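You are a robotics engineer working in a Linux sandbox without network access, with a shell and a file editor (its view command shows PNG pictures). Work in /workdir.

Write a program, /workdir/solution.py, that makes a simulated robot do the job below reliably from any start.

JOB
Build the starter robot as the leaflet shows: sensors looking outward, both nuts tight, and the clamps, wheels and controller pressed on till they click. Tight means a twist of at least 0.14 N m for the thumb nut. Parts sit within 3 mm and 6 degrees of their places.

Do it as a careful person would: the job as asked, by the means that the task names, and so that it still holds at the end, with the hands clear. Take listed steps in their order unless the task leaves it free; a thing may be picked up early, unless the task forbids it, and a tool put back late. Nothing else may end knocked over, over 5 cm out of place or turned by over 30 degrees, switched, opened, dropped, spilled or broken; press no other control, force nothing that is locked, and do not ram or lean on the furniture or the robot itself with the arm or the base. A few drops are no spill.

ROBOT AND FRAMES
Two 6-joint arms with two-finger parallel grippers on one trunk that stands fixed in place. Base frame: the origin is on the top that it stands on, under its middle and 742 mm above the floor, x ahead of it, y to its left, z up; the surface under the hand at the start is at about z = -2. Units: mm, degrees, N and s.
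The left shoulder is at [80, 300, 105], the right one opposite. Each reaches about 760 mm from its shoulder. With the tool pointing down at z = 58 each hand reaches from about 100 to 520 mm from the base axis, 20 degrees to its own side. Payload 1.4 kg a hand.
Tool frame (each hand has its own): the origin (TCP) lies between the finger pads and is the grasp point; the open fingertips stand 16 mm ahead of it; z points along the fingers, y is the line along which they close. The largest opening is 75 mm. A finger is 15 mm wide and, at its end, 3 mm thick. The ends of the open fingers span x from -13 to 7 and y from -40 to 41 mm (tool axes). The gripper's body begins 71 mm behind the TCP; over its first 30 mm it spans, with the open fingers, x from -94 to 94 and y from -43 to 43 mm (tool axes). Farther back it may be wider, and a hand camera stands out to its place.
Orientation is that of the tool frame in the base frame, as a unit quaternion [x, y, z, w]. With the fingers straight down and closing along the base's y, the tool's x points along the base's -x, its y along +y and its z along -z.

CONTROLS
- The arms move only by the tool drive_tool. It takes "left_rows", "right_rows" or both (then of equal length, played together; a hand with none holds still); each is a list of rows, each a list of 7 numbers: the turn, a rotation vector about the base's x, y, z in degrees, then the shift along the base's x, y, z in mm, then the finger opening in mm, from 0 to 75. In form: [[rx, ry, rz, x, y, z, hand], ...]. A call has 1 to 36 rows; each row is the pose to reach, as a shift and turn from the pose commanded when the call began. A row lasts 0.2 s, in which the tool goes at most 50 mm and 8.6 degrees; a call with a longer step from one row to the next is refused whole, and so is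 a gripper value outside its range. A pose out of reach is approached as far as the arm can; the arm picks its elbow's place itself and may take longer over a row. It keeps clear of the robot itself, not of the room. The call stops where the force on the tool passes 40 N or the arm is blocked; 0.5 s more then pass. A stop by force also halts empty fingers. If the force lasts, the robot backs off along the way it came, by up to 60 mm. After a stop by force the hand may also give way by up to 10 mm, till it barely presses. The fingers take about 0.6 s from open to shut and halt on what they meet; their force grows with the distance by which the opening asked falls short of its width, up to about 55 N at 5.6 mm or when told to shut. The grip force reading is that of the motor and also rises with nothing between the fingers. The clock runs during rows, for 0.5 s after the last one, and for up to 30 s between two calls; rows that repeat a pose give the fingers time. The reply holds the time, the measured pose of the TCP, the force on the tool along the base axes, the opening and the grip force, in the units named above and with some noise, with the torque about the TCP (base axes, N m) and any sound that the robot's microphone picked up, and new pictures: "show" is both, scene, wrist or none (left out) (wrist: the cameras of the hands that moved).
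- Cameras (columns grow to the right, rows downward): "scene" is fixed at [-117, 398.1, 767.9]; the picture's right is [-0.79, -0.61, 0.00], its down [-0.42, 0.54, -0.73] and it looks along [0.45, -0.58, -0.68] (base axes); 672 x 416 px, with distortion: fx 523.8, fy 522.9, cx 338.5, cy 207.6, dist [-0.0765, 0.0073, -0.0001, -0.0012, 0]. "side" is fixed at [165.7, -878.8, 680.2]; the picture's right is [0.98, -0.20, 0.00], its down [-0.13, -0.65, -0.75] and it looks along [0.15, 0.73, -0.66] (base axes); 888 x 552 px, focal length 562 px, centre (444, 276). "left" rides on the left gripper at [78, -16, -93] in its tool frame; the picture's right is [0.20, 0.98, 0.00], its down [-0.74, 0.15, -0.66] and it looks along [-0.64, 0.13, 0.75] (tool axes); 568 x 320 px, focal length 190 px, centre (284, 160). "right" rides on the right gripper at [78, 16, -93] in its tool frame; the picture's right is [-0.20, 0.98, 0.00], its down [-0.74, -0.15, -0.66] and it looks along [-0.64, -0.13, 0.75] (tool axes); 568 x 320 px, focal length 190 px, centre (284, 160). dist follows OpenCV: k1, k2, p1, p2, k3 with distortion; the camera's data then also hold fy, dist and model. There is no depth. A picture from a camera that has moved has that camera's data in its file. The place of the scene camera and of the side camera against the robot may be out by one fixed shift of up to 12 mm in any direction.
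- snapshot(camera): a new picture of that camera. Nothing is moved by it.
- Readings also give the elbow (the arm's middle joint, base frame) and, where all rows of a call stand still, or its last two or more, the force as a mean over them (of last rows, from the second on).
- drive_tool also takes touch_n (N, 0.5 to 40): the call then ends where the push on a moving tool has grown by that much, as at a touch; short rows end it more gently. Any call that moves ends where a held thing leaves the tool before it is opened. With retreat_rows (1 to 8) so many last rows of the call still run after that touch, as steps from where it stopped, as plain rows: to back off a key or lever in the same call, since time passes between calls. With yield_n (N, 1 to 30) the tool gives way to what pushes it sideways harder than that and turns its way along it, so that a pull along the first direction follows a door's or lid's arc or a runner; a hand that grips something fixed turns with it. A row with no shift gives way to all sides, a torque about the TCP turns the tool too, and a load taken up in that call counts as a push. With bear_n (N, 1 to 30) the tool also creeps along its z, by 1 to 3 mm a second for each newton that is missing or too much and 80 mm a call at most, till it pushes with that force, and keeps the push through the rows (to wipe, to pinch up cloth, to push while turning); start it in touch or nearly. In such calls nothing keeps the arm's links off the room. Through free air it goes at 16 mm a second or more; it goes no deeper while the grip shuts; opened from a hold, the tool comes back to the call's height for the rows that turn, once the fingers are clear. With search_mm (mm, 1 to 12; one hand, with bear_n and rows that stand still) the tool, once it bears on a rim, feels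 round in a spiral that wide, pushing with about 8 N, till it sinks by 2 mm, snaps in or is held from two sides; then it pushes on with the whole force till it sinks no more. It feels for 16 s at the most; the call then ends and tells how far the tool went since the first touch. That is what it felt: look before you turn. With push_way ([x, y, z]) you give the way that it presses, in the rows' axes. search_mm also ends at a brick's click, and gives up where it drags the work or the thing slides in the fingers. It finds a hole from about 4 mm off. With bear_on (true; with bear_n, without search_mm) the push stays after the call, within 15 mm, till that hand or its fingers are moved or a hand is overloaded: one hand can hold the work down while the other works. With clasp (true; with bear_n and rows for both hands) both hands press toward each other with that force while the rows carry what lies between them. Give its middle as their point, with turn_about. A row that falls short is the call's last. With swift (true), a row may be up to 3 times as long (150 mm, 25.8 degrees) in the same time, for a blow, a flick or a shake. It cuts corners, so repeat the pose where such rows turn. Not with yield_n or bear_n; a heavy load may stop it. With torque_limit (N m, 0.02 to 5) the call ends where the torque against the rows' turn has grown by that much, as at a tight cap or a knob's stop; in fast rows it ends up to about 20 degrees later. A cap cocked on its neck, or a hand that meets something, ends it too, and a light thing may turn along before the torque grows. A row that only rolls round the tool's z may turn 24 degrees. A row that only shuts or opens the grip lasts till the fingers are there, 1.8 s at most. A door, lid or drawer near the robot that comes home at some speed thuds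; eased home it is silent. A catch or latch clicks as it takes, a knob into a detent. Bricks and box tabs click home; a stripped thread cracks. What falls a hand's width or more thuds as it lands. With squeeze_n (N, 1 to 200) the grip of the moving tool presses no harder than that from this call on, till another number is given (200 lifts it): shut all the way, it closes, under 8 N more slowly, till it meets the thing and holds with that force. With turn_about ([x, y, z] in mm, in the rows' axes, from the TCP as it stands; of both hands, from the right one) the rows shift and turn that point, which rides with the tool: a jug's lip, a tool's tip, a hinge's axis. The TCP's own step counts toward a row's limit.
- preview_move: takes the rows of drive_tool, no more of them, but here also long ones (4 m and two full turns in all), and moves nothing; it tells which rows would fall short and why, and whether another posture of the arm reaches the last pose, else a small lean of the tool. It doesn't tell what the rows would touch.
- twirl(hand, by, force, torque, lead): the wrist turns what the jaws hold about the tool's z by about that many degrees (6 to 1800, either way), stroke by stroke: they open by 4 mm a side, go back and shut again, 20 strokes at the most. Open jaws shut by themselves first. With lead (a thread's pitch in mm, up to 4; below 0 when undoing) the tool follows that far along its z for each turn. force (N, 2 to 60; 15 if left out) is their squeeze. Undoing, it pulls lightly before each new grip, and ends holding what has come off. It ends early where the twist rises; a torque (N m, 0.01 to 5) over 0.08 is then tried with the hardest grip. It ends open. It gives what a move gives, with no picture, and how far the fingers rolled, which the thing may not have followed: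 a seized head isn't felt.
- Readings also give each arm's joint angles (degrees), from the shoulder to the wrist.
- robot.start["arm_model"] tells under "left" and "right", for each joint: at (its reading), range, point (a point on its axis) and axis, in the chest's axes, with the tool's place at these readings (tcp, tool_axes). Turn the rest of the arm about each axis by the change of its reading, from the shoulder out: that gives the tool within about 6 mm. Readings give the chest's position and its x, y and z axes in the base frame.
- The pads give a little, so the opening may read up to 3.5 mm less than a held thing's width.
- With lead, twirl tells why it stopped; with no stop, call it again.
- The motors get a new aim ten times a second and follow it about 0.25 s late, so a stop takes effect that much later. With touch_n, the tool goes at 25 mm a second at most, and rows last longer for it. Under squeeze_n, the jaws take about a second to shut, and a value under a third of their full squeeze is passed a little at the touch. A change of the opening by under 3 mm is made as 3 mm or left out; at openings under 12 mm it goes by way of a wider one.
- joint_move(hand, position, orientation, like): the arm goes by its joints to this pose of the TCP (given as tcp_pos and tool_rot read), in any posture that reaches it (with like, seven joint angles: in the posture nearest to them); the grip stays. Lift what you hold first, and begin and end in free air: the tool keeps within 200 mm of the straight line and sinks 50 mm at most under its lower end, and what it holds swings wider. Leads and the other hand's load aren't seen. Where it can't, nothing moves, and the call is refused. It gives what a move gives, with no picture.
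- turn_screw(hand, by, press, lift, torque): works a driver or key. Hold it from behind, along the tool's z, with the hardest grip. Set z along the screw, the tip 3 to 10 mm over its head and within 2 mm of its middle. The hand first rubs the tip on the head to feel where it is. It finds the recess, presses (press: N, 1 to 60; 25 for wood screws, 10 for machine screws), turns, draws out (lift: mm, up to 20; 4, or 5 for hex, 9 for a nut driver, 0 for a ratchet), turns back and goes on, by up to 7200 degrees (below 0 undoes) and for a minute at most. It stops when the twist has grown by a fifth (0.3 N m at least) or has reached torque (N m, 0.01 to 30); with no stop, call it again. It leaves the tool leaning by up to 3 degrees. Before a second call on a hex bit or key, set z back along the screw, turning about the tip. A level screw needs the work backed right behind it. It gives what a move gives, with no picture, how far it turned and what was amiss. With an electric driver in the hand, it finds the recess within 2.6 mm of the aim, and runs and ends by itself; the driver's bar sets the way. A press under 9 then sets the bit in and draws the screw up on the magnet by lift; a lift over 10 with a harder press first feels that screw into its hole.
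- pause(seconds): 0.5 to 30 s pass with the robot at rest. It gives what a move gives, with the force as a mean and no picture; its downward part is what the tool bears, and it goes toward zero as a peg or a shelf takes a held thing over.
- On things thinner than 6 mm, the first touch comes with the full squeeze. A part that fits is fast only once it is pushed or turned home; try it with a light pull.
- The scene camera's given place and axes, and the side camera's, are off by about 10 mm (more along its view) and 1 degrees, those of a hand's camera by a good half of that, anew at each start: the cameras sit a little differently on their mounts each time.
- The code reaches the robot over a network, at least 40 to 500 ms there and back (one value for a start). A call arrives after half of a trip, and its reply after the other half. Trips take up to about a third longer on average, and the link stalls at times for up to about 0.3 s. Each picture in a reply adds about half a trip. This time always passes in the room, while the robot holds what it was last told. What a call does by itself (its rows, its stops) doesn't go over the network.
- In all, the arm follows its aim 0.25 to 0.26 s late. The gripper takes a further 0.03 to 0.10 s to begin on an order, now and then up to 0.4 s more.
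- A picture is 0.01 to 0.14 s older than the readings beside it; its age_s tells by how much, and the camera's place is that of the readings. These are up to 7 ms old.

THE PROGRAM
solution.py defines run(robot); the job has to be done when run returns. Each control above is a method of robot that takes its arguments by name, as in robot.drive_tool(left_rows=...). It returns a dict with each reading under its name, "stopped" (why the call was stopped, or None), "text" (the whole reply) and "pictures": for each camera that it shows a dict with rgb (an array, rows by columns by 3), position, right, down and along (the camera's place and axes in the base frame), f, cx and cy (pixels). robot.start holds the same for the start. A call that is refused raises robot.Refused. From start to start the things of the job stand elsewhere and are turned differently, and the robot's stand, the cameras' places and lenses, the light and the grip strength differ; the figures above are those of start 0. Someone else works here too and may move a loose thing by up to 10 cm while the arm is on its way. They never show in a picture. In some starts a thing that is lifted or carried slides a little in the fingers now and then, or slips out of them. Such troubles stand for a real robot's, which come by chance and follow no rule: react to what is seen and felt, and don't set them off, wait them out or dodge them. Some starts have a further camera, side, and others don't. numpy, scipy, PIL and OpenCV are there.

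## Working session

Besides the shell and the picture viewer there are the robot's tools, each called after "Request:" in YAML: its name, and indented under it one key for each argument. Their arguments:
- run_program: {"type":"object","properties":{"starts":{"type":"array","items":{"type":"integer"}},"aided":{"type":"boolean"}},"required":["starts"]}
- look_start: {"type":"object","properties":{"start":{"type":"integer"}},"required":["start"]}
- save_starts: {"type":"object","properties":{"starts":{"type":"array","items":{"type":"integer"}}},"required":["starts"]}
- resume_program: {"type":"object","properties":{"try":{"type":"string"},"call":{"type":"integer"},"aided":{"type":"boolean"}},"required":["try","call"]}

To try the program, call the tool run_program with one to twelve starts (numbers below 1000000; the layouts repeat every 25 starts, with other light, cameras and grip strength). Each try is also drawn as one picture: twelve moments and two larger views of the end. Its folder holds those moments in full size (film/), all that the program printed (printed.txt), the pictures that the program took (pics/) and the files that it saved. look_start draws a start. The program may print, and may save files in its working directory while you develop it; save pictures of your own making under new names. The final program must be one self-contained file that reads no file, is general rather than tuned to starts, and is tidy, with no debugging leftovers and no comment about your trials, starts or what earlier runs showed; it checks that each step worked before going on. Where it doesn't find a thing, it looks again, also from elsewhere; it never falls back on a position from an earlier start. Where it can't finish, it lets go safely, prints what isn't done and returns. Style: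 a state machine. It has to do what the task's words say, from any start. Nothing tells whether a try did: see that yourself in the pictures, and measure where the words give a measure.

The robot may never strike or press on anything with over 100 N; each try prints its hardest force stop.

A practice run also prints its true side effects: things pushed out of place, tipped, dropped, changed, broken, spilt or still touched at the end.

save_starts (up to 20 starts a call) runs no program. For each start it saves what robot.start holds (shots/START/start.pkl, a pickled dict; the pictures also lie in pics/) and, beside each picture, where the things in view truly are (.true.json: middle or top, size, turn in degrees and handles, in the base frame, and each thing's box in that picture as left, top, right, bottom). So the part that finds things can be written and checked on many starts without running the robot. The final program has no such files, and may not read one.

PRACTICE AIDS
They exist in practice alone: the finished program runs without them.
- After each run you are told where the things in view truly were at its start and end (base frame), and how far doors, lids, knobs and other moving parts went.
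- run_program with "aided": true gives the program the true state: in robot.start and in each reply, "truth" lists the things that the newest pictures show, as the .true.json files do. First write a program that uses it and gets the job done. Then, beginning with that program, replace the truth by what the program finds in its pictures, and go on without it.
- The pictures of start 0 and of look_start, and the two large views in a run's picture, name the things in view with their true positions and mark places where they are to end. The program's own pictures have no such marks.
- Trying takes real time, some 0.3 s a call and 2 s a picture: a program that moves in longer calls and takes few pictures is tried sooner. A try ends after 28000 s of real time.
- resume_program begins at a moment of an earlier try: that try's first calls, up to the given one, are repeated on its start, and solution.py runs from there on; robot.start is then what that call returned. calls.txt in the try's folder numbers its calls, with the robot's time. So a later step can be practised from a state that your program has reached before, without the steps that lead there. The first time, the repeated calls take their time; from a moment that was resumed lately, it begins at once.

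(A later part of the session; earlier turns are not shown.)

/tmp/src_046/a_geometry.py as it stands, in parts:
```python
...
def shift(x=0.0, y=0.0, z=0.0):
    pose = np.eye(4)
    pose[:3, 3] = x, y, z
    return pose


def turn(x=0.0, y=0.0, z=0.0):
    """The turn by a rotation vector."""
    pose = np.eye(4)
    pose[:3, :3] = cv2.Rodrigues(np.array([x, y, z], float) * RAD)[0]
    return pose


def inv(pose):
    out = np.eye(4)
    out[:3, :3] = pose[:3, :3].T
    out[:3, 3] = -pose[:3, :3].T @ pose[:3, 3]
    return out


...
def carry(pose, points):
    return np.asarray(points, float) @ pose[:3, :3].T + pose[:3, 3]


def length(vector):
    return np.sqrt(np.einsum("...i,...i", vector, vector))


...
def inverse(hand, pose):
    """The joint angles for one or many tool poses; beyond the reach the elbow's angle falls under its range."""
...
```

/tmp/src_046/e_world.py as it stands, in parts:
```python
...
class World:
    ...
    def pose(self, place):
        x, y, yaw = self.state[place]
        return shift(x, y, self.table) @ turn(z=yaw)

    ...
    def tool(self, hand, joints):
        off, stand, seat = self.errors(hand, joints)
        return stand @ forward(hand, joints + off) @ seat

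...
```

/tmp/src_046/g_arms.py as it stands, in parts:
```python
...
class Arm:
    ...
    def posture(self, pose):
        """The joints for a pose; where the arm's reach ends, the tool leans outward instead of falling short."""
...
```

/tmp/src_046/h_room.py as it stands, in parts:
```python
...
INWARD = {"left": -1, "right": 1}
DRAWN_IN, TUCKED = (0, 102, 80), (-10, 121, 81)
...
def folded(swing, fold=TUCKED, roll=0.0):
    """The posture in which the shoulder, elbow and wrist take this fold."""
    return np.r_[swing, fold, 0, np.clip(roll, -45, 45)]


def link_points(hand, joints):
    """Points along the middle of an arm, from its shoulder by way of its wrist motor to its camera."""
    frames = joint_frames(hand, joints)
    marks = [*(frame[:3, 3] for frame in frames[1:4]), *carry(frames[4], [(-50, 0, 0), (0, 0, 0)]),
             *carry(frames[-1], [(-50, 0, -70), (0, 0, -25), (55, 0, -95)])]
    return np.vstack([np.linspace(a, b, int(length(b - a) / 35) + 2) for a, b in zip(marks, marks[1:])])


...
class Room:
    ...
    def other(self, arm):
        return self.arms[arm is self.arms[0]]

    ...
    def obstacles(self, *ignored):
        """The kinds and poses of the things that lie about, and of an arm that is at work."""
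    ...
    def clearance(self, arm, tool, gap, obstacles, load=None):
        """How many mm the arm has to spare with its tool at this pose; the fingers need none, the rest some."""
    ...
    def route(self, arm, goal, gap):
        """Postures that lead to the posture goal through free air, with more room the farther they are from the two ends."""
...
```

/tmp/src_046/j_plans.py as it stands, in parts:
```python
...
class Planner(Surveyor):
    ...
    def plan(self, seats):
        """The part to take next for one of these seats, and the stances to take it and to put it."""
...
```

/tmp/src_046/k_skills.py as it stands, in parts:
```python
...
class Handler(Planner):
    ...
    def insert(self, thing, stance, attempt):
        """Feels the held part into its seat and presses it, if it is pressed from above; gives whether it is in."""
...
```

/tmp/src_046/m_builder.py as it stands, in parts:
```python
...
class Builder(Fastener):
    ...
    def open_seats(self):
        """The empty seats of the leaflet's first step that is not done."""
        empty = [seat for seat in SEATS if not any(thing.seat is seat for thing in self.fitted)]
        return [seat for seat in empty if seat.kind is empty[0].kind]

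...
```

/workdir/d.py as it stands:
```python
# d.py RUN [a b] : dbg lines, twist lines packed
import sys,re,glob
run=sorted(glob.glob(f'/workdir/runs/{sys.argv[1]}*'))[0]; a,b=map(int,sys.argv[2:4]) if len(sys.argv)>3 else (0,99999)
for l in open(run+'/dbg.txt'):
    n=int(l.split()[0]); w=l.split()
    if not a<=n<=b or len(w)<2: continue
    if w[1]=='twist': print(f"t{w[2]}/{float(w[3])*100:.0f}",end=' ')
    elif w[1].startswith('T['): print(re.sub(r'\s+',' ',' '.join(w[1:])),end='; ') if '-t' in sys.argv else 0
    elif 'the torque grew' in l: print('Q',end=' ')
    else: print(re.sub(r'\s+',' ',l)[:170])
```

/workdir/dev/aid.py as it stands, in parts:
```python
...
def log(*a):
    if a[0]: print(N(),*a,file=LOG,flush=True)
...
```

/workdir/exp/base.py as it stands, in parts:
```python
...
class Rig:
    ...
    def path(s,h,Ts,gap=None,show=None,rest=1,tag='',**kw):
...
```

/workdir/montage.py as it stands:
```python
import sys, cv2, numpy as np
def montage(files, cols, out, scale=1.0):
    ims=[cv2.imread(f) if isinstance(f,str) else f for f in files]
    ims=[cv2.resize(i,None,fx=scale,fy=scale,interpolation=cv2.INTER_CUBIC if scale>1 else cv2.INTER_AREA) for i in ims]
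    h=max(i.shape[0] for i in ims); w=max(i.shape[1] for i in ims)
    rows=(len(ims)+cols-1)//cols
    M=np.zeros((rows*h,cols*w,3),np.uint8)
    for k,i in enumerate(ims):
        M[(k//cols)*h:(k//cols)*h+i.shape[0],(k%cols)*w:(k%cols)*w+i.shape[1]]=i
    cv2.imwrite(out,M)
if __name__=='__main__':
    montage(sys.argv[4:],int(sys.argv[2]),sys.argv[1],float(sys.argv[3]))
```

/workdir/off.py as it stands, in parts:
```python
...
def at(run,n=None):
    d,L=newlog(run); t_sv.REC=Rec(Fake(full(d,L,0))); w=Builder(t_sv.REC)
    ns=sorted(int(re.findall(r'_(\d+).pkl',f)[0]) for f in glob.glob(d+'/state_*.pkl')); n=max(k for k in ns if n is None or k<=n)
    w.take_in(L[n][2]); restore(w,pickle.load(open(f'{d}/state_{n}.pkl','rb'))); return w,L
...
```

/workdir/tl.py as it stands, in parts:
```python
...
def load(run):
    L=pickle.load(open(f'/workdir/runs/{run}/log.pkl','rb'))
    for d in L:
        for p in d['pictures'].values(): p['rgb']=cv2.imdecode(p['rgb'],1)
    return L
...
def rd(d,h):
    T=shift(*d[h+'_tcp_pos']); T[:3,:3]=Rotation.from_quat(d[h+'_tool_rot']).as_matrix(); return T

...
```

View /workdir/runs/046_start45/film.png

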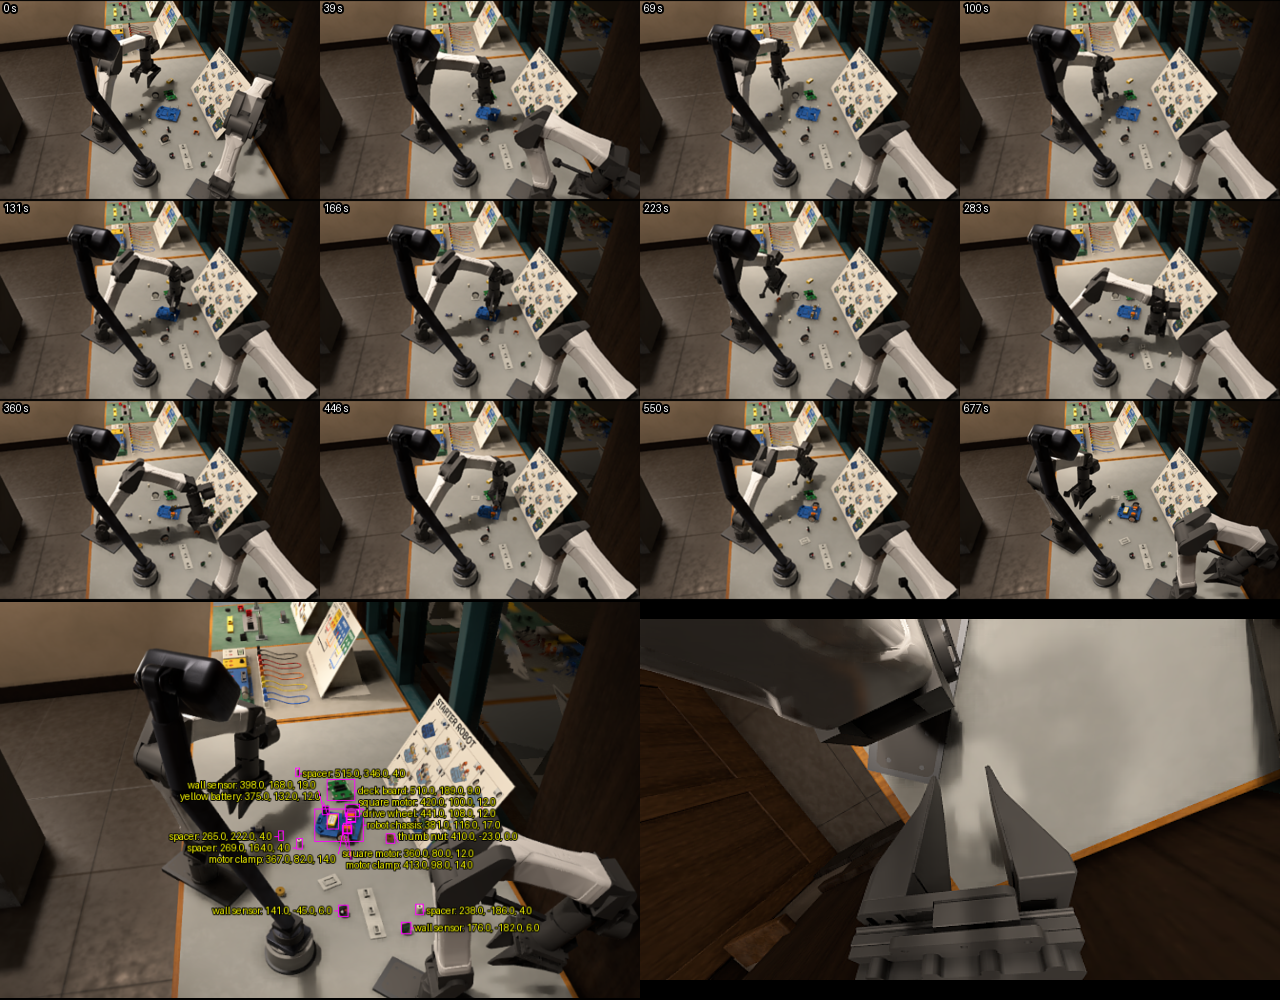

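```bash
cd /workdir; cat > t_wall.py <<'EOF'
from tl import *
free=[]
for d in sorted(glob.glob('runs/0[2-9]*_*')):
    try: L=pickle.load(open(d+'/log.pkl','rb')); s=pickle.load(open(sorted(glob.glob(d+'/state_*.pkl'))[0],'rb')); x,y,a=[s['state'][t[1]] for t in s['things'] if t[0]=='leaflet'][0]
    except Exception: continue
    if '045_start17' in d: x,y,a=431.7,-30.8,-139
    F=inv(shift(x,y)@turn(z=a))
    for n,(nm,ar,r) in enumerate(L):
        m=re.search(r'the (left|right) ([a-z ]+) leant on something, up to (\d+)',r.get('text',''))
        if m:
            h=m[1]; q=inverse(h,rd(r,h)); P=carry(F,link_points(h,q)); i=P[:,1].argmax()
            print(d[5:],n,m[1],m[2],m[3],'stopped' if r['stopped'] else '',P[i].round(),i,q.round())
EOF
python3 t_wall.py
```

```text
036_start6 155 left forearm 13  [ 81.  57. 195.] 21 [-33.  59.  39.  78.  56.  32.]
036_start6 156 left forearm 13  [ 92.  49. 169.] 21 [-34.  59.  46.  71.  56.  28.]
036_start6 157 left forearm 8  [ 99.  39. 151.] 21 [-35.  58.  51.  67.  56.  25.]
039_start2 10 left forearm 5  [-471.  -10.  105.] 0 [-47.  20.  84.  75.  -1.  32.]
039_start2 15 left forearm 8  [-474.  -17.  105.] 0 [-69.   4. 108.  70.  -4. -42.]
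039_start2 16 left forearm 4  [-242.   26.  238.] 21 [-27.  -9. 123.  85.   7.  -1.]
040_start10 4 left forearm 16 stopped [-713.   63.  254.] 21 [106. -12. 122.  82.   1.  -1.]
040_start12 976 left upper arm 22  [135. -40. 154.] 35 [-52.  34.  76.  67.  -1. 109.]
040_start12 978 left upper arm 17  [153. -45. 232.] 21 [ -42.   36.   70.   72.    4. -103.]
040_start15 16 left forearm 6  [-500.  -76.  105.] 0 [-108.   32.   60.   84.   -1.   94.]
040_start15 18 left forearm 8  [-499.  -76.  105.] 0 [-108.   33.   60.   77.   -1.   86.]
040_start15 19 left forearm 6  [-499.  -76.  105.] 0 [-108.   33.   60.   78.   -1.   86.]
040_start6 162 left upper arm 15  [-358. -288.  347.] 8 [-119.  -23.  126.   72.   -1.   90.]
043_start14 9 left forearm 14  [-498.  -33.  365.] 8 [-102.  -10.  121.   81.   -0.   -0.]
043_start14 10 left forearm 12  [-498.  -34.  365.] 8 [-102.  -10.  121.   81.    0.   -0.]
043_start14 29 left forearm 10  [-730.   27.  256.] 21 [121. -11. 120.  81.   0.  -0.]
043_start14 30 left forearm 9  [-730.   27.  256.] 21 [121. -11. 120.  81.   0.  -0.]
043_start14 31 left forearm 9  [-730.   27.  256.] 21 [121. -11. 120.  81.   0.  -0.]
043_start14 32 left forearm 9  [-581.   -6.  336.] 8 [-68. -29. 125.  84.   4. -12.]
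043_start14 44 left forearm 11  [-693.   96.  253.] 21 [104. -11. 121.  82.  -0.   0.]
043_start14 45 left forearm 9  [-693.   96.  253.] 21 [104. -11. 121.  82.  -0.   0.]
043_start14 46 left forearm 9  [-693.   96.  253.] 21 [104. -10. 121.  82.   0.   0.]
043_start14 47 left forearm 9  [-693.   96.  253.] 21 [104. -10. 121.  81.   0.   0.]
043_start14 48 left forearm 9  [-693.   96.  253.] 21 [104. -10. 121.  81.   0.   0.]
043_start14 49 left forearm 9  [-693.   96.  253.] 21 [104. -10. 121.  81.   0.   0.]
043_start14 50 left forearm 9  [-693.   96.  253.] 21 [104. -10. 121.  81.   0.   0.]
043_start14 51 left forearm 8  [-693.   96.  253.] 21 [104. -10. 121.  81.   0.   0.]
043_start14 52 left forearm 7  [-693.   96.  253.] 21 [104. -10. 121.  81.   0.   0.]
043_start14 53 left forearm 7  [-693.   96.  253.] 21 [104. -10. 121.  81.   0.   0.]
043_start14 54 left forearm 7  [-693.   96.  253.] 21 [104. -10. 121.  81.   0.   0.]
043_start14 55 left forearm 7  [-693.   96.  253.] 21 [104. -10. 121.  81.   0.   0.]
043_start14 56 left forearm 7  [-693.   96.  253.] 21 [104. -10. 121.  81.   0.   0.]
043_start14 57 left forearm 7  [-693.   96.  253.] 21 [104. -10. 121.  81.   0.   0.]
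043_start14 58 left forearm 7  [-693.   96.  253.] 21 [104. -10. 121.  81.   0.   0.]
043_start14 59 left forearm 6  [-693.   96.  253.] 21 [104. -10. 121.  81.   0.   0.]
043_start14 60 left forearm 7  [-693.   96.  253.] 21 [104. -10. 121.  81.   0.   0.]
043_start14 61 left forearm 7  [-693.   96.  253.] 21 [104. -10. 121.  81.   0.   0.]
043_start14 62 left forearm 7  [-693.   96.  253.] 21 [104. -10. 121.  81.   0.   0.]
043_start14 63 left forearm 7  [-693.   96.  253.] 21 [104. -10. 121.  81.   0.   0.]
043_start14 64 left forearm 7  [-693.   96.  253.] 21 [104. -10. 121.  81.   0.   0.]
043_start14 65 left forearm 7  [-693.   96.  253.] 21 [104. -10. 121.  81.   0.   0.]
043_start14 66 left forearm 7  [-693.   96.  253.] 21 [104. -10. 121.  81.   0.   0.]
043_start14 67 left forearm 9  [-693.   96.  253.] 21 [104. -10. 121.  81.   0.   0.]
043_start14 68 left forearm 8  [-693.   96.  253.] 21 [104. -10. 121.  81.   0.   0.]
043_start14 69 left forearm 5  [-693.   96.  253.] 21 [104. -10. 121.  81.   0.   0.]
043_start14 70 left forearm 6  [-693.   96.  253.] 21 [104. -10. 121.  81.   0.   0.]
043_start14 71 left forearm 7  [-693.   96.  253.] 21 [104. -10. 121.  81.   0.   0.]
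043_start14 72 left forearm 9  [-693.   96.  253.] 21 [104. -10. 121.  81.   0.   0.]
043_start14 73 left forearm 6  [-693.   96.  253.] 21 [104. -10. 121.  81.   0.   0.]
043_start14 74 left forearm 6  [-693.   96.  253.] 21 [104. -10. 121.  81.   0.   0.]
043_start14 75 left forearm 6  [-693.   96.  253.] 21 [104. -10. 121.  81.   0.   0.]
043_start14 76 left forearm 6  [-693.   96.  253.] 21 [104. -10. 121.  81.   0.   0.]
043_start14 77 left forearm 6  [-693.   96.  253.] 21 [104. -10. 121.  81.   0.   0.]
043_start14 78 left forearm 6  [-693.   96.  253.] 21 [104. -10. 121.  81.   0.   0.]
043_start14 79 left forearm 6  [-693.   96.  253.] 21 [104. -10. 121.  81.   0.   0.]
043_start14 80 left forearm 7  [-693.   96.  253.] 21 [104. -10. 121.  81.   0.   0.]
043_start14 81 left forearm 7  [-693.   96.  253.] 21 [104. -10. 121.  81.   0.   0.]
043_start14 82 left forearm 9  [-693.   96.  253.] 21 [104. -10. 121.  81.   0.   0.]
043_start14 83 left forearm 9  [-693.   96.  253.] 21 [104. -10. 121.  81.   0.   0.]
043_start14 84 left forearm 8  [-693.   96.  253.] 21 [104. -10. 121.  81.   0.   0.]
043_start14 85 left forearm 7  [-693.   96.  253.] 21 [104. -10. 121.  81.   0.   0.]
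043_start14 86 left forearm 8  [-693.   96.  253.] 21 [104. -10. 121.  81.   0.   0.]
043_start14 87 left forearm 7  [-693.   96.  253.] 21 [104. -10. 121.  81.   0.   0.]
043_start14 88 left forearm 8  [-693.   96.  253.] 21 [104. -10. 121.  81.   0.   0.]
043_start14 89 left forearm 7  [-693.   96.  253.] 21 [104. -10. 121.  81.   0.   0.]
043_start14 90 left forearm 7  [-693.   96.  253.] 21 [104. -10. 121.  81.   0.   0.]
043_start14 91 left forearm 7  [-693.   96.  253.] 21 [104. -10. 121.  81.   0.   0.]
043_start14 92 left forearm 7  [-693.   96.  253.] 21 [104. -10. 121.  81.   0.   0.]
043_start14 93 left forearm 8  [-693.   96.  253.] 21 [104. -10. 121.  81.   0.   0.]
043_start14 94 left forearm 9  [-693.   96.  253.] 21 [104. -10. 121.  81.   0.   0.]
043_start14 95 left forearm 6  [-693.   96.  253.] 21 [104. -10. 121.  81.   0.   0.]
043_start14 96 left forearm 5  [-693.   96.  253.] 21 [104. -10. 121.  81.   0.   0.]
043_start14 97 left forearm 6  [-693.   96.  253.] 21 [104. -10. 121.  81.   0.   0.]
043_start14 98 left forearm 7  [-693.   96.  253.] 21 [104. -10. 121.  81.   0.   0.]
043_start14 99 left forearm 9  [-693.   96.  253.] 21 [104. -10. 121.  81.   0.   0.]
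043_start14 100 left forearm 9  [-693.   96.  253.] 21 [104. -10. 121.  81.   0.   0.]
043_start14 101 left forearm 6  [-693.   96.  253.] 21 [104. -10. 121.  81.   0.   0.]
043_start14 102 left forearm 6  [-693.   96.  253.] 21 [104. -10. 121.  81.   0.   0.]
043_start14 103 left forearm 6  [-693.   96.  253.] 21 [104. -10. 121.  81.   0.   0.]
043_start14 104 left forearm 6  [-693.   96.  253.] 21 [104. -10. 121.  81.   0.   0.]
043_start14 105 left forearm 7  [-693.   96.  253.] 21 [104. -10. 121.  81.   0.   0.]
043_start14 106 left forearm 7  [-693.   96.  253.] 21 [104. -10. 121.  81.   0.   0.]
043_start14 107 left forearm 7  [-693.   96.  253.] 21 [104. -10. 121.  81.   0.   0.]
043_start14 108 left forearm 7  [-693.   96.  253.] 21 [104. -10. 121.  81.   0.   0.]
043_start14 109 left forearm 8  [-693.   96.  253.] 21 [104. -10. 121.  81.   0.   0.]
043_start14 110 left forearm 7  [-693.   96.  253.] 21 [104. -10. 121.  81.   0.   0.]
043_start14 111 left forearm 7  [-694.   96.  253.] 21 [104. -10. 121.  81.  -0.   0.]
043_start14 112 left forearm 9  [-694.   96.  253.] 21 [104. -10. 121.  81.  -0.   0.]
043_start14 113 left forearm 9  [-694.   96.  253.] 21 [104. -10. 121.  81.  -0.   0.]
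043_start14 114 left forearm 9  [-694.   96.  253.] 21 [104. -10. 121.  81.  -0.   0.]
043_start14 115 left forearm 7  [-694.   96.  253.] 21 [104. -10. 121.  81.  -0.   0.]
043_start14 116 left forearm 8  [-694.   96.  253.] 21 [104. -10. 121.  81.  -0.   0.]
043_start14 117 left forearm 8  [-694.   96.  253.] 21 [104. -10. 121.  81.  -0.   0.]
043_start14 118 left forearm 9  [-694.   96.  253.] 21 [104. -10. 121.  81.  -0.   0.]
043_start14 119 left forearm 8  [-694.   96.  253.] 21 [104. -10. 121.  81.  -0.   0.]
043_start14 120 left forearm 7  [-694.   96.  253.] 21 [104. -10. 121.  81.  -0.   0.]
043_start14 121 left forearm 7  [-694.   96.  253.] 21 [104. -10. 121.  81.  -0.   0.]
043_start14 122 left forearm 7  [-694.   96.  253.] 21 [104. -10. 121.  81.  -0.   0.]
043_start14 123 left forearm 7  [-694.   96.  253.] 21 [104. -10. 121.  81.  -0.   0.]
043_start14 124 left forearm 7  [-694.   96.  253.] 21 [104. -10. 121.  81.  -0.   0.]
043_start14 125 left forearm 7  [-694.   96.  253.] 21 [104. -10. 121.  81.  -0.   0.]
043_start14 126 left forearm 7  [-694.   96.  253.] 21 [104. -10. 121.  81.  -0.   0.]
043_start14 127 left forearm 9  [-694.   96.  253.] 21 [104. -10. 121.  81.  -0.   0.]
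043_start14 128 left forearm 8  [-694.   96.  253.] 21 [104. -10. 121.  81.  -0.   0.]
043_start14 129 left forearm 7  [-694.   96.  253.] 21 [104. -10. 121.  81.  -0.   0.]
043_start14 130 left forearm 7  [-694.   96.  253.] 21 [104. -10. 121.  81.  -0.   0.]
043_start14 131 left forearm 7  [-694.   96.  253.] 21 [104. -10. 121.  81.  -0.   0.]
043_start14 132 left forearm 6  [-694.   96.  253.] 21 [104. -10. 121.  81.  -0.   0.]
043_start14 133 left forearm 7  [-694.   96.  253.] 21 [104. -10. 121.  81.  -0.   0.]
043_start14 134 left forearm 6  [-694.   96.  253.] 21 [104. -10. 121.  81.  -0.   0.]
043_start14 135 left forearm 7  [-694.   96.  253.] 21 [104. -10. 121.  81.  -0.   0.]
043_start14 136 left forearm 7  [-694.   96.  253.] 21 [104. -10. 121.  81.  -0.   0.]
043_start14 137 left forearm 9  [-694.   96.  253.] 21 [104. -10. 121.  81.  -0.   0.]
043_start14 138 left forearm 9  [-694.   96.  253.] 21 [104. -10. 121.  81.  -0.   0.]
043_start14 139 left forearm 8  [-694.   96.  253.] 21 [104. -10. 121.  81.  -0.   0.]
043_start14 140 left forearm 6  [-694.   96.  253.] 21 [104. -10. 121.  81.  -0.   0.]
043_start14 141 left forearm 7  [-694.   96.  253.] 21 [104. -10. 121.  81.   0.   0.]
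043_start14 142 left forearm 7  [-694.   96.  253.] 21 [104. -10. 121.  81.   0.   0.]
043_start14 143 left forearm 7  [-694.   96.  253.] 21 [104. -10. 121.  81.   0.   0.]
043_start14 144 left forearm 7  [-694.   96.  253.] 21 [104. -10. 121.  81.   0.   0.]
043_start14 145 left forearm 7  [-694.   96.  253.] 21 [104. -10. 121.  81.   0.   0.]
043_start14 146 left forearm 7  [-694.   96.  253.] 21 [104. -10. 121.  81.   0.   0.]
043_start14 147 left forearm 7  [-694.   96.  253.] 21 [104. -10. 121.  81.   0.   0.]
043_start14 148 left forearm 7  [-694.   96.  253.] 21 [104. -10. 121.  81.   0.   0.]
043_start14 149 left forearm 9  [-694.   96.  253.] 21 [104. -10. 121.  81.   0.   0.]
043_start14 150 left forearm 8  [-694.   96.  253.] 21 [104. -10. 121.  81.   0.   0.]
043_start14 151 left forearm 5  [-694.   96.  253.] 21 [104. -10. 121.  81.   0.   0.]
043_start14 152 left forearm 7  [-694.   96.  253.] 21 [104. -10. 121.  81.   0.   0.]
043_start14 153 left forearm 9  [-694.   96.  253.] 21 [104. -10. 121.  81.   0.   0.]
043_start14 154 left forearm 7  [-694.   96.  253.] 21 [104. -10. 121.  81.   0.   0.]
043_start14 155 left forearm 7  [-694.   96.  253.] 21 [104. -10. 121.  81.   0.   0.]
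043_start14 156 left forearm 7  [-694.   96.  253.] 21 [104. -10. 121.  81.   0.   0.]
043_start14 157 left forearm 8  [-694.   96.  253.] 21 [104. -10. 121.  81.   0.   0.]
043_start14 158 left forearm 8  [-694.   96.  253.] 21 [104. -10. 121.  81.   0.   0.]
043_start14 159 left forearm 8  [-694.   96.  253.] 21 [104. -10. 121.  81.   0.   0.]
043_start14 160 left forearm 9  [-694.   96.  253.] 21 [104. -10. 121.  81.   0.   0.]
043_start14 161 left forearm 7  [-694.   96.  253.] 21 [104. -10. 121.  81.   0.   0.]
043_start14 162 left forearm 7  [-694.   96.  253.] 21 [104. -10. 121.  81.   0.   0.]
043_start14 163 left forearm 7  [-693.   96.  253.] 21 [104. -10. 121.  81.   0.   0.]
043_start14 164 left forearm 9  [-693.   96.  253.] 21 [104. -10. 121.  81.   0.   0.]
043_start14 165 left forearm 6  [-693.   96.  253.] 21 [104. -10. 121.  81.   0.   0.]
043_start14 166 left forearm 6  [-693.   96.  253.] 21 [104. -10. 121.  81.   0.   0.]
043_start14 167 left forearm 8  [-693.   96.  253.] 21 [104. -10. 121.  81.   0.   0.]
043_start14 168 left forearm 8  [-693.   96.  253.] 21 [104. -10. 121.  81.   0.   0.]
043_start14 169 left forearm 8  [-693.   96.  253.] 21 [104. -10. 121.  81.   0.   0.]
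043_start14 170 left forearm 6  [-693.   96.  253.] 21 [104. -10. 121.  81.   0.   0.]
043_start14 171 left forearm 6  [-693.   96.  253.] 21 [104. -10. 121.  81.   0.   0.]
043_start14 172 left forearm 9  [-693.   96.  253.] 21 [104. -10. 121.  81.   0.   0.]
043_start14 173 left forearm 9  [-693.   96.  253.] 21 [104. -10. 121.  81.   0.   0.]
043_start14 174 left forearm 6  [-693.   96.  253.] 21 [104. -10. 121.  81.   0.   0.]
043_start14 175 left forearm 6  [-693.   96.  253.] 21 [104. -10. 121.  81.   0.   0.]
043_start14 176 left forearm 6  [-693.   96.  253.] 21 [104. -10. 121.  81.   0.   0.]
043_start14 177 left forearm 6  [-693.   96.  253.] 21 [104. -10. 121.  81.   0.   0.]
043_start14 178 left forearm 7  [-693.   96.  253.] 21 [104. -10. 121.  81.   0.   0.]
043_start14 179 left forearm 7  [-693.   96.  253.] 21 [104. -10. 121.  81.   0.   0.]
043_start14 180 left forearm 7  [-693.   96.  253.] 21 [104. -10. 121.  81.   0.   0.]
043_start14 181 left forearm 8  [-693.   96.  253.] 21 [104. -10. 121.  81.   0.   0.]
043_start14 182 left forearm 8  [-693.   96.  253.] 21 [104. -10. 121.  81.   0.   0.]
043_start14 183 left forearm 7  [-693.   96.  253.] 21 [104. -10. 121.  81.   0.   0.]
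043_start14 184 left forearm 7  [-693.   96.  253.] 21 [104. -10. 121.  81.   0.   0.]
043_start14 185 left forearm 7  [-693.   96.  253.] 21 [104. -10. 121.  81.   0.   0.]
043_start14 186 left forearm 6  [-693.   96.  253.] 21 [104. -10. 121.  81.   0.   0.]
043_start14 187 left forearm 6  [-693.   96.  253.] 21 [104. -10. 121.  81.   0.   0.]
043_start14 188 left forearm 7  [-693.   96.  253.] 21 [104. -10. 121.  81.   0.   0.]
043_start14 189 left forearm 8  [-693.   96.  253.] 21 [104. -10. 121.  81.   0.   0.]
043_start14 190 left forearm 8  [-693.   96.  253.] 21 [104. -10. 121.  81.   0.   0.]
043_start14 191 left forearm 9  [-693.   96.  253.] 21 [104. -10. 121.  81.   0.   0.]
043_start14 192 left forearm 7  [-693.   96.  253.] 21 [104. -10. 121.  81.   0.   0.]
043_start14 193 left forearm 7  [-693.   96.  253.] 21 [104. -10. 121.  81.   0.   0.]
043_start14 194 left forearm 8  [-693.   96.  253.] 21 [104. -10. 121.  81.   0.   0.]
043_start14 195 left forearm 7  [-693.   96.  253.] 21 [104. -10. 121.  81.   0.   0.]
043_start14 196 left forearm 7  [-693.   96.  253.] 21 [104. -10. 121.  81.   0.   0.]
043_start14 197 left forearm 7  [-693.   96.  253.] 21 [104. -10. 121.  81.   0.   0.]
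043_start14 198 left forearm 7  [-693.   96.  253.] 21 [104. -10. 121.  81.   0.   0.]
043_start14 199 left forearm 9  [-693.   96.  253.] 21 [104. -10. 121.  81.   0.   0.]
043_start14 200 left forearm 7  [-694.   96.  253.] 21 [104. -10. 121.  81.   0.   0.]
043_start14 201 left forearm 9  [-694.   96.  253.] 21 [104. -10. 121.  81.   0.   0.]
043_start14 202 left forearm 9  [-694.   96.  253.] 21 [104. -10. 121.  81.   0.   0.]
043_start14 203 left forearm 7  [-694.   96.  253.] 21 [104. -10. 121.  81.   0.   0.]
043_start14 204 left forearm 7  [-694.   96.  253.] 21 [104. -10. 121.  81.   0.   0.]
043_start14 205 left forearm 7  [-694.   96.  253.] 21 [104. -10. 121.  81.   0.   0.]
043_start14 206 left forearm 9  [-694.   96.  253.] 21 [104. -10. 121.  81.   0.   0.]
043_start14 207 left forearm 8  [-694.   96.  253.] 21 [104. -10. 121.  81.   0.   0.]
043_start14 208 left forearm 7  [-694.   96.  253.] 21 [104. -10. 121.  81.   0.   0.]
043_start14 209 left forearm 6  [-694.   96.  253.] 21 [104. -10. 121.  81.   0.   0.]
043_start14 210 left forearm 7  [-694.   96.  253.] 21 [104. -10. 121.  81.   0.   0.]
043_start14 211 left forearm 6  [-694.   96.  253.] 21 [104. -10. 121.  81.   0.   0.]
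043_start14 212 left forearm 6  [-694.   96.  253.] 21 [104. -10. 121.  81.   0.   0.]
043_start14 213 left forearm 7  [-694.   96.  253.] 21 [104. -10. 121.  81.   0.   0.]
043_start14 214 left forearm 7  [-694.   96.  253.] 21 [104. -10. 121.  81.   0.   0.]
043_start14 215 left forearm 6  [-694.   96.  253.] 21 [104. -10. 121.  81.   0.   0.]
043_start14 216 left forearm 9  [-694.   96.  253.] 21 [104. -10. 121.  81.   0.   0.]
043_start14 217 left forearm 7  [-694.   96.  253.] 21 [104. -10. 121.  81.   0.   0.]
043_start14 218 left forearm 8  [-694.   96.  253.] 21 [104. -10. 121.  81.   0.   0.]
043_start14 219 left forearm 8  [-694.   96.  253.] 21 [104. -10. 121.  81.   0.   0.]
043_start14 220 left forearm 7  [-694.   96.  253.] 21 [104. -10. 121.  81.   0.   0.]
043_start14 221 left forearm 8  [-694.   96.  253.] 21 [104. -10. 121.  81.   0.   0.]
043_start14 222 left forearm 7  [-694.   96.  253.] 21 [104. -10. 121.  81.   0.   0.]
043_start14 223 left forearm 7  [-694.   96.  253.] 21 [104. -10. 121.  81.   0.   0.]
043_start14 224 left forearm 7  [-694.   96.  253.] 21 [104. -10. 121.  81.   0.   0.]
043_start14 225 left forearm 7  [-694.   96.  253.] 21 [104. -10. 121.  81.   0.   0.]
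043_start14 226 left forearm 7  [-694.   96.  253.] 21 [104. -10. 121.  81.   0.   0.]
043_start14 227 left forearm 7  [-694.   96.  253.] 21 [104. -10. 121.  81.   0.   0.]
043_start14 228 left forearm 7  [-694.   96.  253.] 21 [104. -10. 121.  81.   0.   0.]
043_start14 229 left forearm 9  [-694.   96.  253.] 21 [104. -10. 121.  81.   0.   0.]
043_start14 230 left forearm 8  [-694.   96.  253.] 21 [104. -10. 121.  81.   0.   0.]
043_start14 231 left forearm 9  [-694.   96.  253.] 21 [104. -10. 121.  81.   0.   0.]
043_start14 232 left forearm 8  [-694.   96.  253.] 21 [104. -10. 121.  81.   0.   0.]
043_start14 233 left forearm 8  [-694.   96.  253.] 21 [104. -10. 121.  81.   0.   0.]
043_start14 234 left forearm 6  [-694.   96.  253.] 21 [104. -10. 121.  81.   0.   0.]
043_start14 235 left forearm 8  [-694.   96.  253.] 21 [104. -10. 121.  81.   0.   0.]
043_start14 236 left forearm 8  [-694.   96.  253.] 21 [104. -10. 121.  81.   0.   0.]
043_start14 237 left forearm 7  [-694.   96.  253.] 21 [104. -10. 121.  81.   0.   0.]
043_start14 238 left forearm 7  [-694.   96.  253.] 21 [104. -10. 121.  81.   0.   0.]
043_start14 239 left forearm 7  [-694.   96.  253.] 21 [104. -10. 121.  81.   0.   0.]
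043_start14 240 left forearm 9  [-694.   96.  253.] 21 [104. -10. 121.  81.   0.   0.]
043_start14 241 left forearm 9  [-694.   96.  253.] 21 [104. -10. 121.  81.   0.   0.]
043_start14 242 left forearm 9  [-694.   96.  253.] 21 [104. -10. 121.  81.   0.   0.]
043_start14 243 left forearm 9  [-694.   96.  253.] 21 [104. -10. 121.  81.   0.   0.]
043_start14 244 left forearm 8  [-694.   96.  253.] 21 [104. -10. 121.  81.   0.   0.]
043_start14 245 left forearm 9  [-694.   96.  253.] 21 [104. -10. 121.  81.   0.   0.]
043_start14 246 left forearm 9  [-694.   96.  253.] 21 [104. -10. 121.  81.   0.   0.]
043_start14 247 left forearm 8  [-694.   96.  253.] 21 [104. -10. 121.  81.   0.   0.]
043_start14 248 left forearm 6  [-694.   96.  253.] 21 [104. -10. 121.  81.   0.   0.]
043_start14 249 left forearm 7  [-694.   96.  253.] 21 [104. -10. 121.  81.   0.   0.]
043_start14 250 left forearm 7  [-694.   96.  253.] 21 [104. -10. 121.  81.   0.   0.]
043_start14 251 left forearm 6  [-694.   96.  253.] 21 [104. -10. 121.  81.   0.   0.]
043_start14 252 left forearm 7  [-694.   96.  253.] 21 [104. -10. 121.  81.   0.   0.]
043_start14 253 left forearm 7  [-694.   96.  253.] 21 [104. -10. 121.  81.   0.   0.]
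043_start14 254 left forearm 9  [-694.   96.  253.] 21 [104. -10. 121.  81.   0.   0.]
043_start14 255 left forearm 8  [-694.   96.  253.] 21 [104. -10. 121.  81.   0.   0.]
043_start14 256 left forearm 8  [-694.   96.  253.] 21 [104. -10. 121.  81.   0.   0.]
043_start14 257 left forearm 7  [-694.   96.  253.] 21 [104. -10. 121.  81.   0.   0.]
043_start14 258 left forearm 6  [-694.   96.  253.] 21 [104. -10. 121.  81.   0.   0.]
043_start14 259 left forearm 8  [-694.   96.  253.] 21 [104. -10. 121.  81.   0.   0.]
043_start14 260 left forearm 6  [-694.   96.  253.] 21 [104. -10. 121.  81.   0.   0.]
043_start14 261 left forearm 6  [-694.   96.  253.] 21 [104. -10. 121.  81.   0.   0.]
043_start14 262 left forearm 7  [-694.   96.  253.] 21 [104. -10. 121.  81.   0.   0.]
043_start14 263 left forearm 7  [-694.   96.  253.] 21 [104. -10. 121.  81.   0.   0.]
043_start14 264 left forearm 9  [-694.   96.  253.] 21 [104. -10. 121.  81.   0.   0.]
043_start14 265 left forearm 9  [-694.   96.  253.] 21 [104. -10. 121.  81.   0.   0.]
043_start14 266 left forearm 8  [-694.   96.  253.] 21 [104. -10. 121.  81.   0.   0.]
043_start14 267 left forearm 6  [-694.   96.  253.] 21 [104. -10. 121.  81.   0.   0.]
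043_start14 268 left forearm 5  [-694.   96.  253.] 21 [104. -10. 121.  81.   0.   0.]
043_start14 269 left forearm 6  [-336.  -31.  202.] 35 [-41.  -9. 115.  68.   0.  17.]
045_start17 3 right forearm 15 stopped [297. 157. 258.] 21 [-10. -11. 121.  81.  -0.  -1.]
046_start45 346 right forearm 27 stopped [611.  95. 245.] 21 [-70. -10. 122.  83.  -0.   1.]
046_start45 347 right forearm 29 stopped [603.  95. 244.] 21 [-68. -11. 123.  84.   0.   2.]
046_start45 348 right forearm 18 stopped [598.  96. 245.] 21 [-67. -11. 123.  84.   0.   2.]
046_start45 349 right forearm 34 stopped [595.  97. 250.] 21 [-67. -11. 122.  86.   0.   2.]
046_start45 350 right forearm 26 stopped [592.  97. 249.] 21 [-66. -12. 122.  86.  -0.   2.]
046_start45 351 right forearm 28 stopped [587.  98. 249.] 21 [-65. -12. 122.  86.  -0.   2.]
046_start45 352 right forearm 13 stopped [575. 100. 249.] 21 [-62. -12. 123.  86.  -0.   3.]
046_start45 353 right forearm 43 stopped [571. 100. 254.] 21 [-61. -13. 122.  86.  -0.   3.]
```

```bash
cd /workdir; cat > /tmp/t1.py <<'EOF'
import sys; sys.path.insert(0,'/workdir')
from off import *
for run,n in (('046_start27',198),('046_start31',1166)):
    w,L=at(run,n); p,a,b=w.plan(w.open_seats()); arm=a.arm; o=w.other(arm)
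    goal=arm.posture(w.pose(p)@a.twin@a.grasp.tool@shift(z=-50)); way=w.route(arm,goal,a.gap)
    print(len(way),goal.round(),np.ptp(way,axis=0).round()); swept=np.vstack([link_points(arm.hand,j) for j in way])
    for fold in (TUCKED,DRAWN_IN):
        print([(s,round(length(link_points(o.hand,j)[:,None]-swept).min()),round(w.clearance(o,w.world.tool(o.hand,j),o.gap,w.obstacles(o)))) for s in range(-120,106,30) for j in [folded(s*INWARD[o.hand],fold)]])
    print(length(link_points(o.hand,o.joints)[:,None]-swept).min(1)[::3].round())
EOF
python3 /tmp/t1.py; python3 d.py 046_start27 165 197 | cut -c1-110 | tail -6
```

```text
plan clamp 2 right [183.2 -23.7] [293.9 -91.5] [0, 0]
16 [65. 17. 96. 61.  0. 17.] [22. 11. 10. 15. 18. 64.]
[(-120, 172, -27), (-90, 171, -4), (-60, 172, -21), (-30, 173, -16), (0, 173, 15), (30, 116, 22), (60, 13, 22), (90, 22, 0)]
[(-120, 192, -38), (-90, 193, -21), (-60, 189, -42), (-30, 182, -35), (0, 172, -34), (30, 117, 22), (60, 4, 22), (90, 19, -23)]
[204. 173. 195. 224. 219. 234. 250. 247. 225. 222. 220. 202.]
plan controller 143 left [ 222.3 -128.5] [253.9  43.6] [-34, 25]
21 [-81.  48.  51.  80. -35. -95.] [ 17.   5.  20.   4.  33. 128.]
[(-120, 120, 22), (-90, 121, 22), (-60, 122, 22), (-30, 124, 22), (0, 91, 22), (30, 9, 22), (60, 7, 22), (90, 44, 0)]
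[(-120, 142, 22), (-90, 138, 22), (-60, 130, 22), (-30, 120, 22), (0, 95, 22), (30, 9, 22), (60, 9, 22), (90, 48, -27)]
[135. 125. 144. 172. 173. 192. 218. 229. 197. 200. 196. 168.]
174 plan clamp 28 right [ 432.9 -250.6] [189.9 -29.9] [-45, 22] 
185 picked -1.1 [ 0.1 -0. 0.1 3.5 -0.4 3.3] 
192 set -1.0 
194 release 10.0 0.4 
196 plan clamp 2 right [183.2 -23.7] [293.9 -91.5] [0, 0] 
196 TROUBLE Trouble('the left arm cannot get out of the way') [('take', 2528), ('pick', 2029), ('straddle', 20
```

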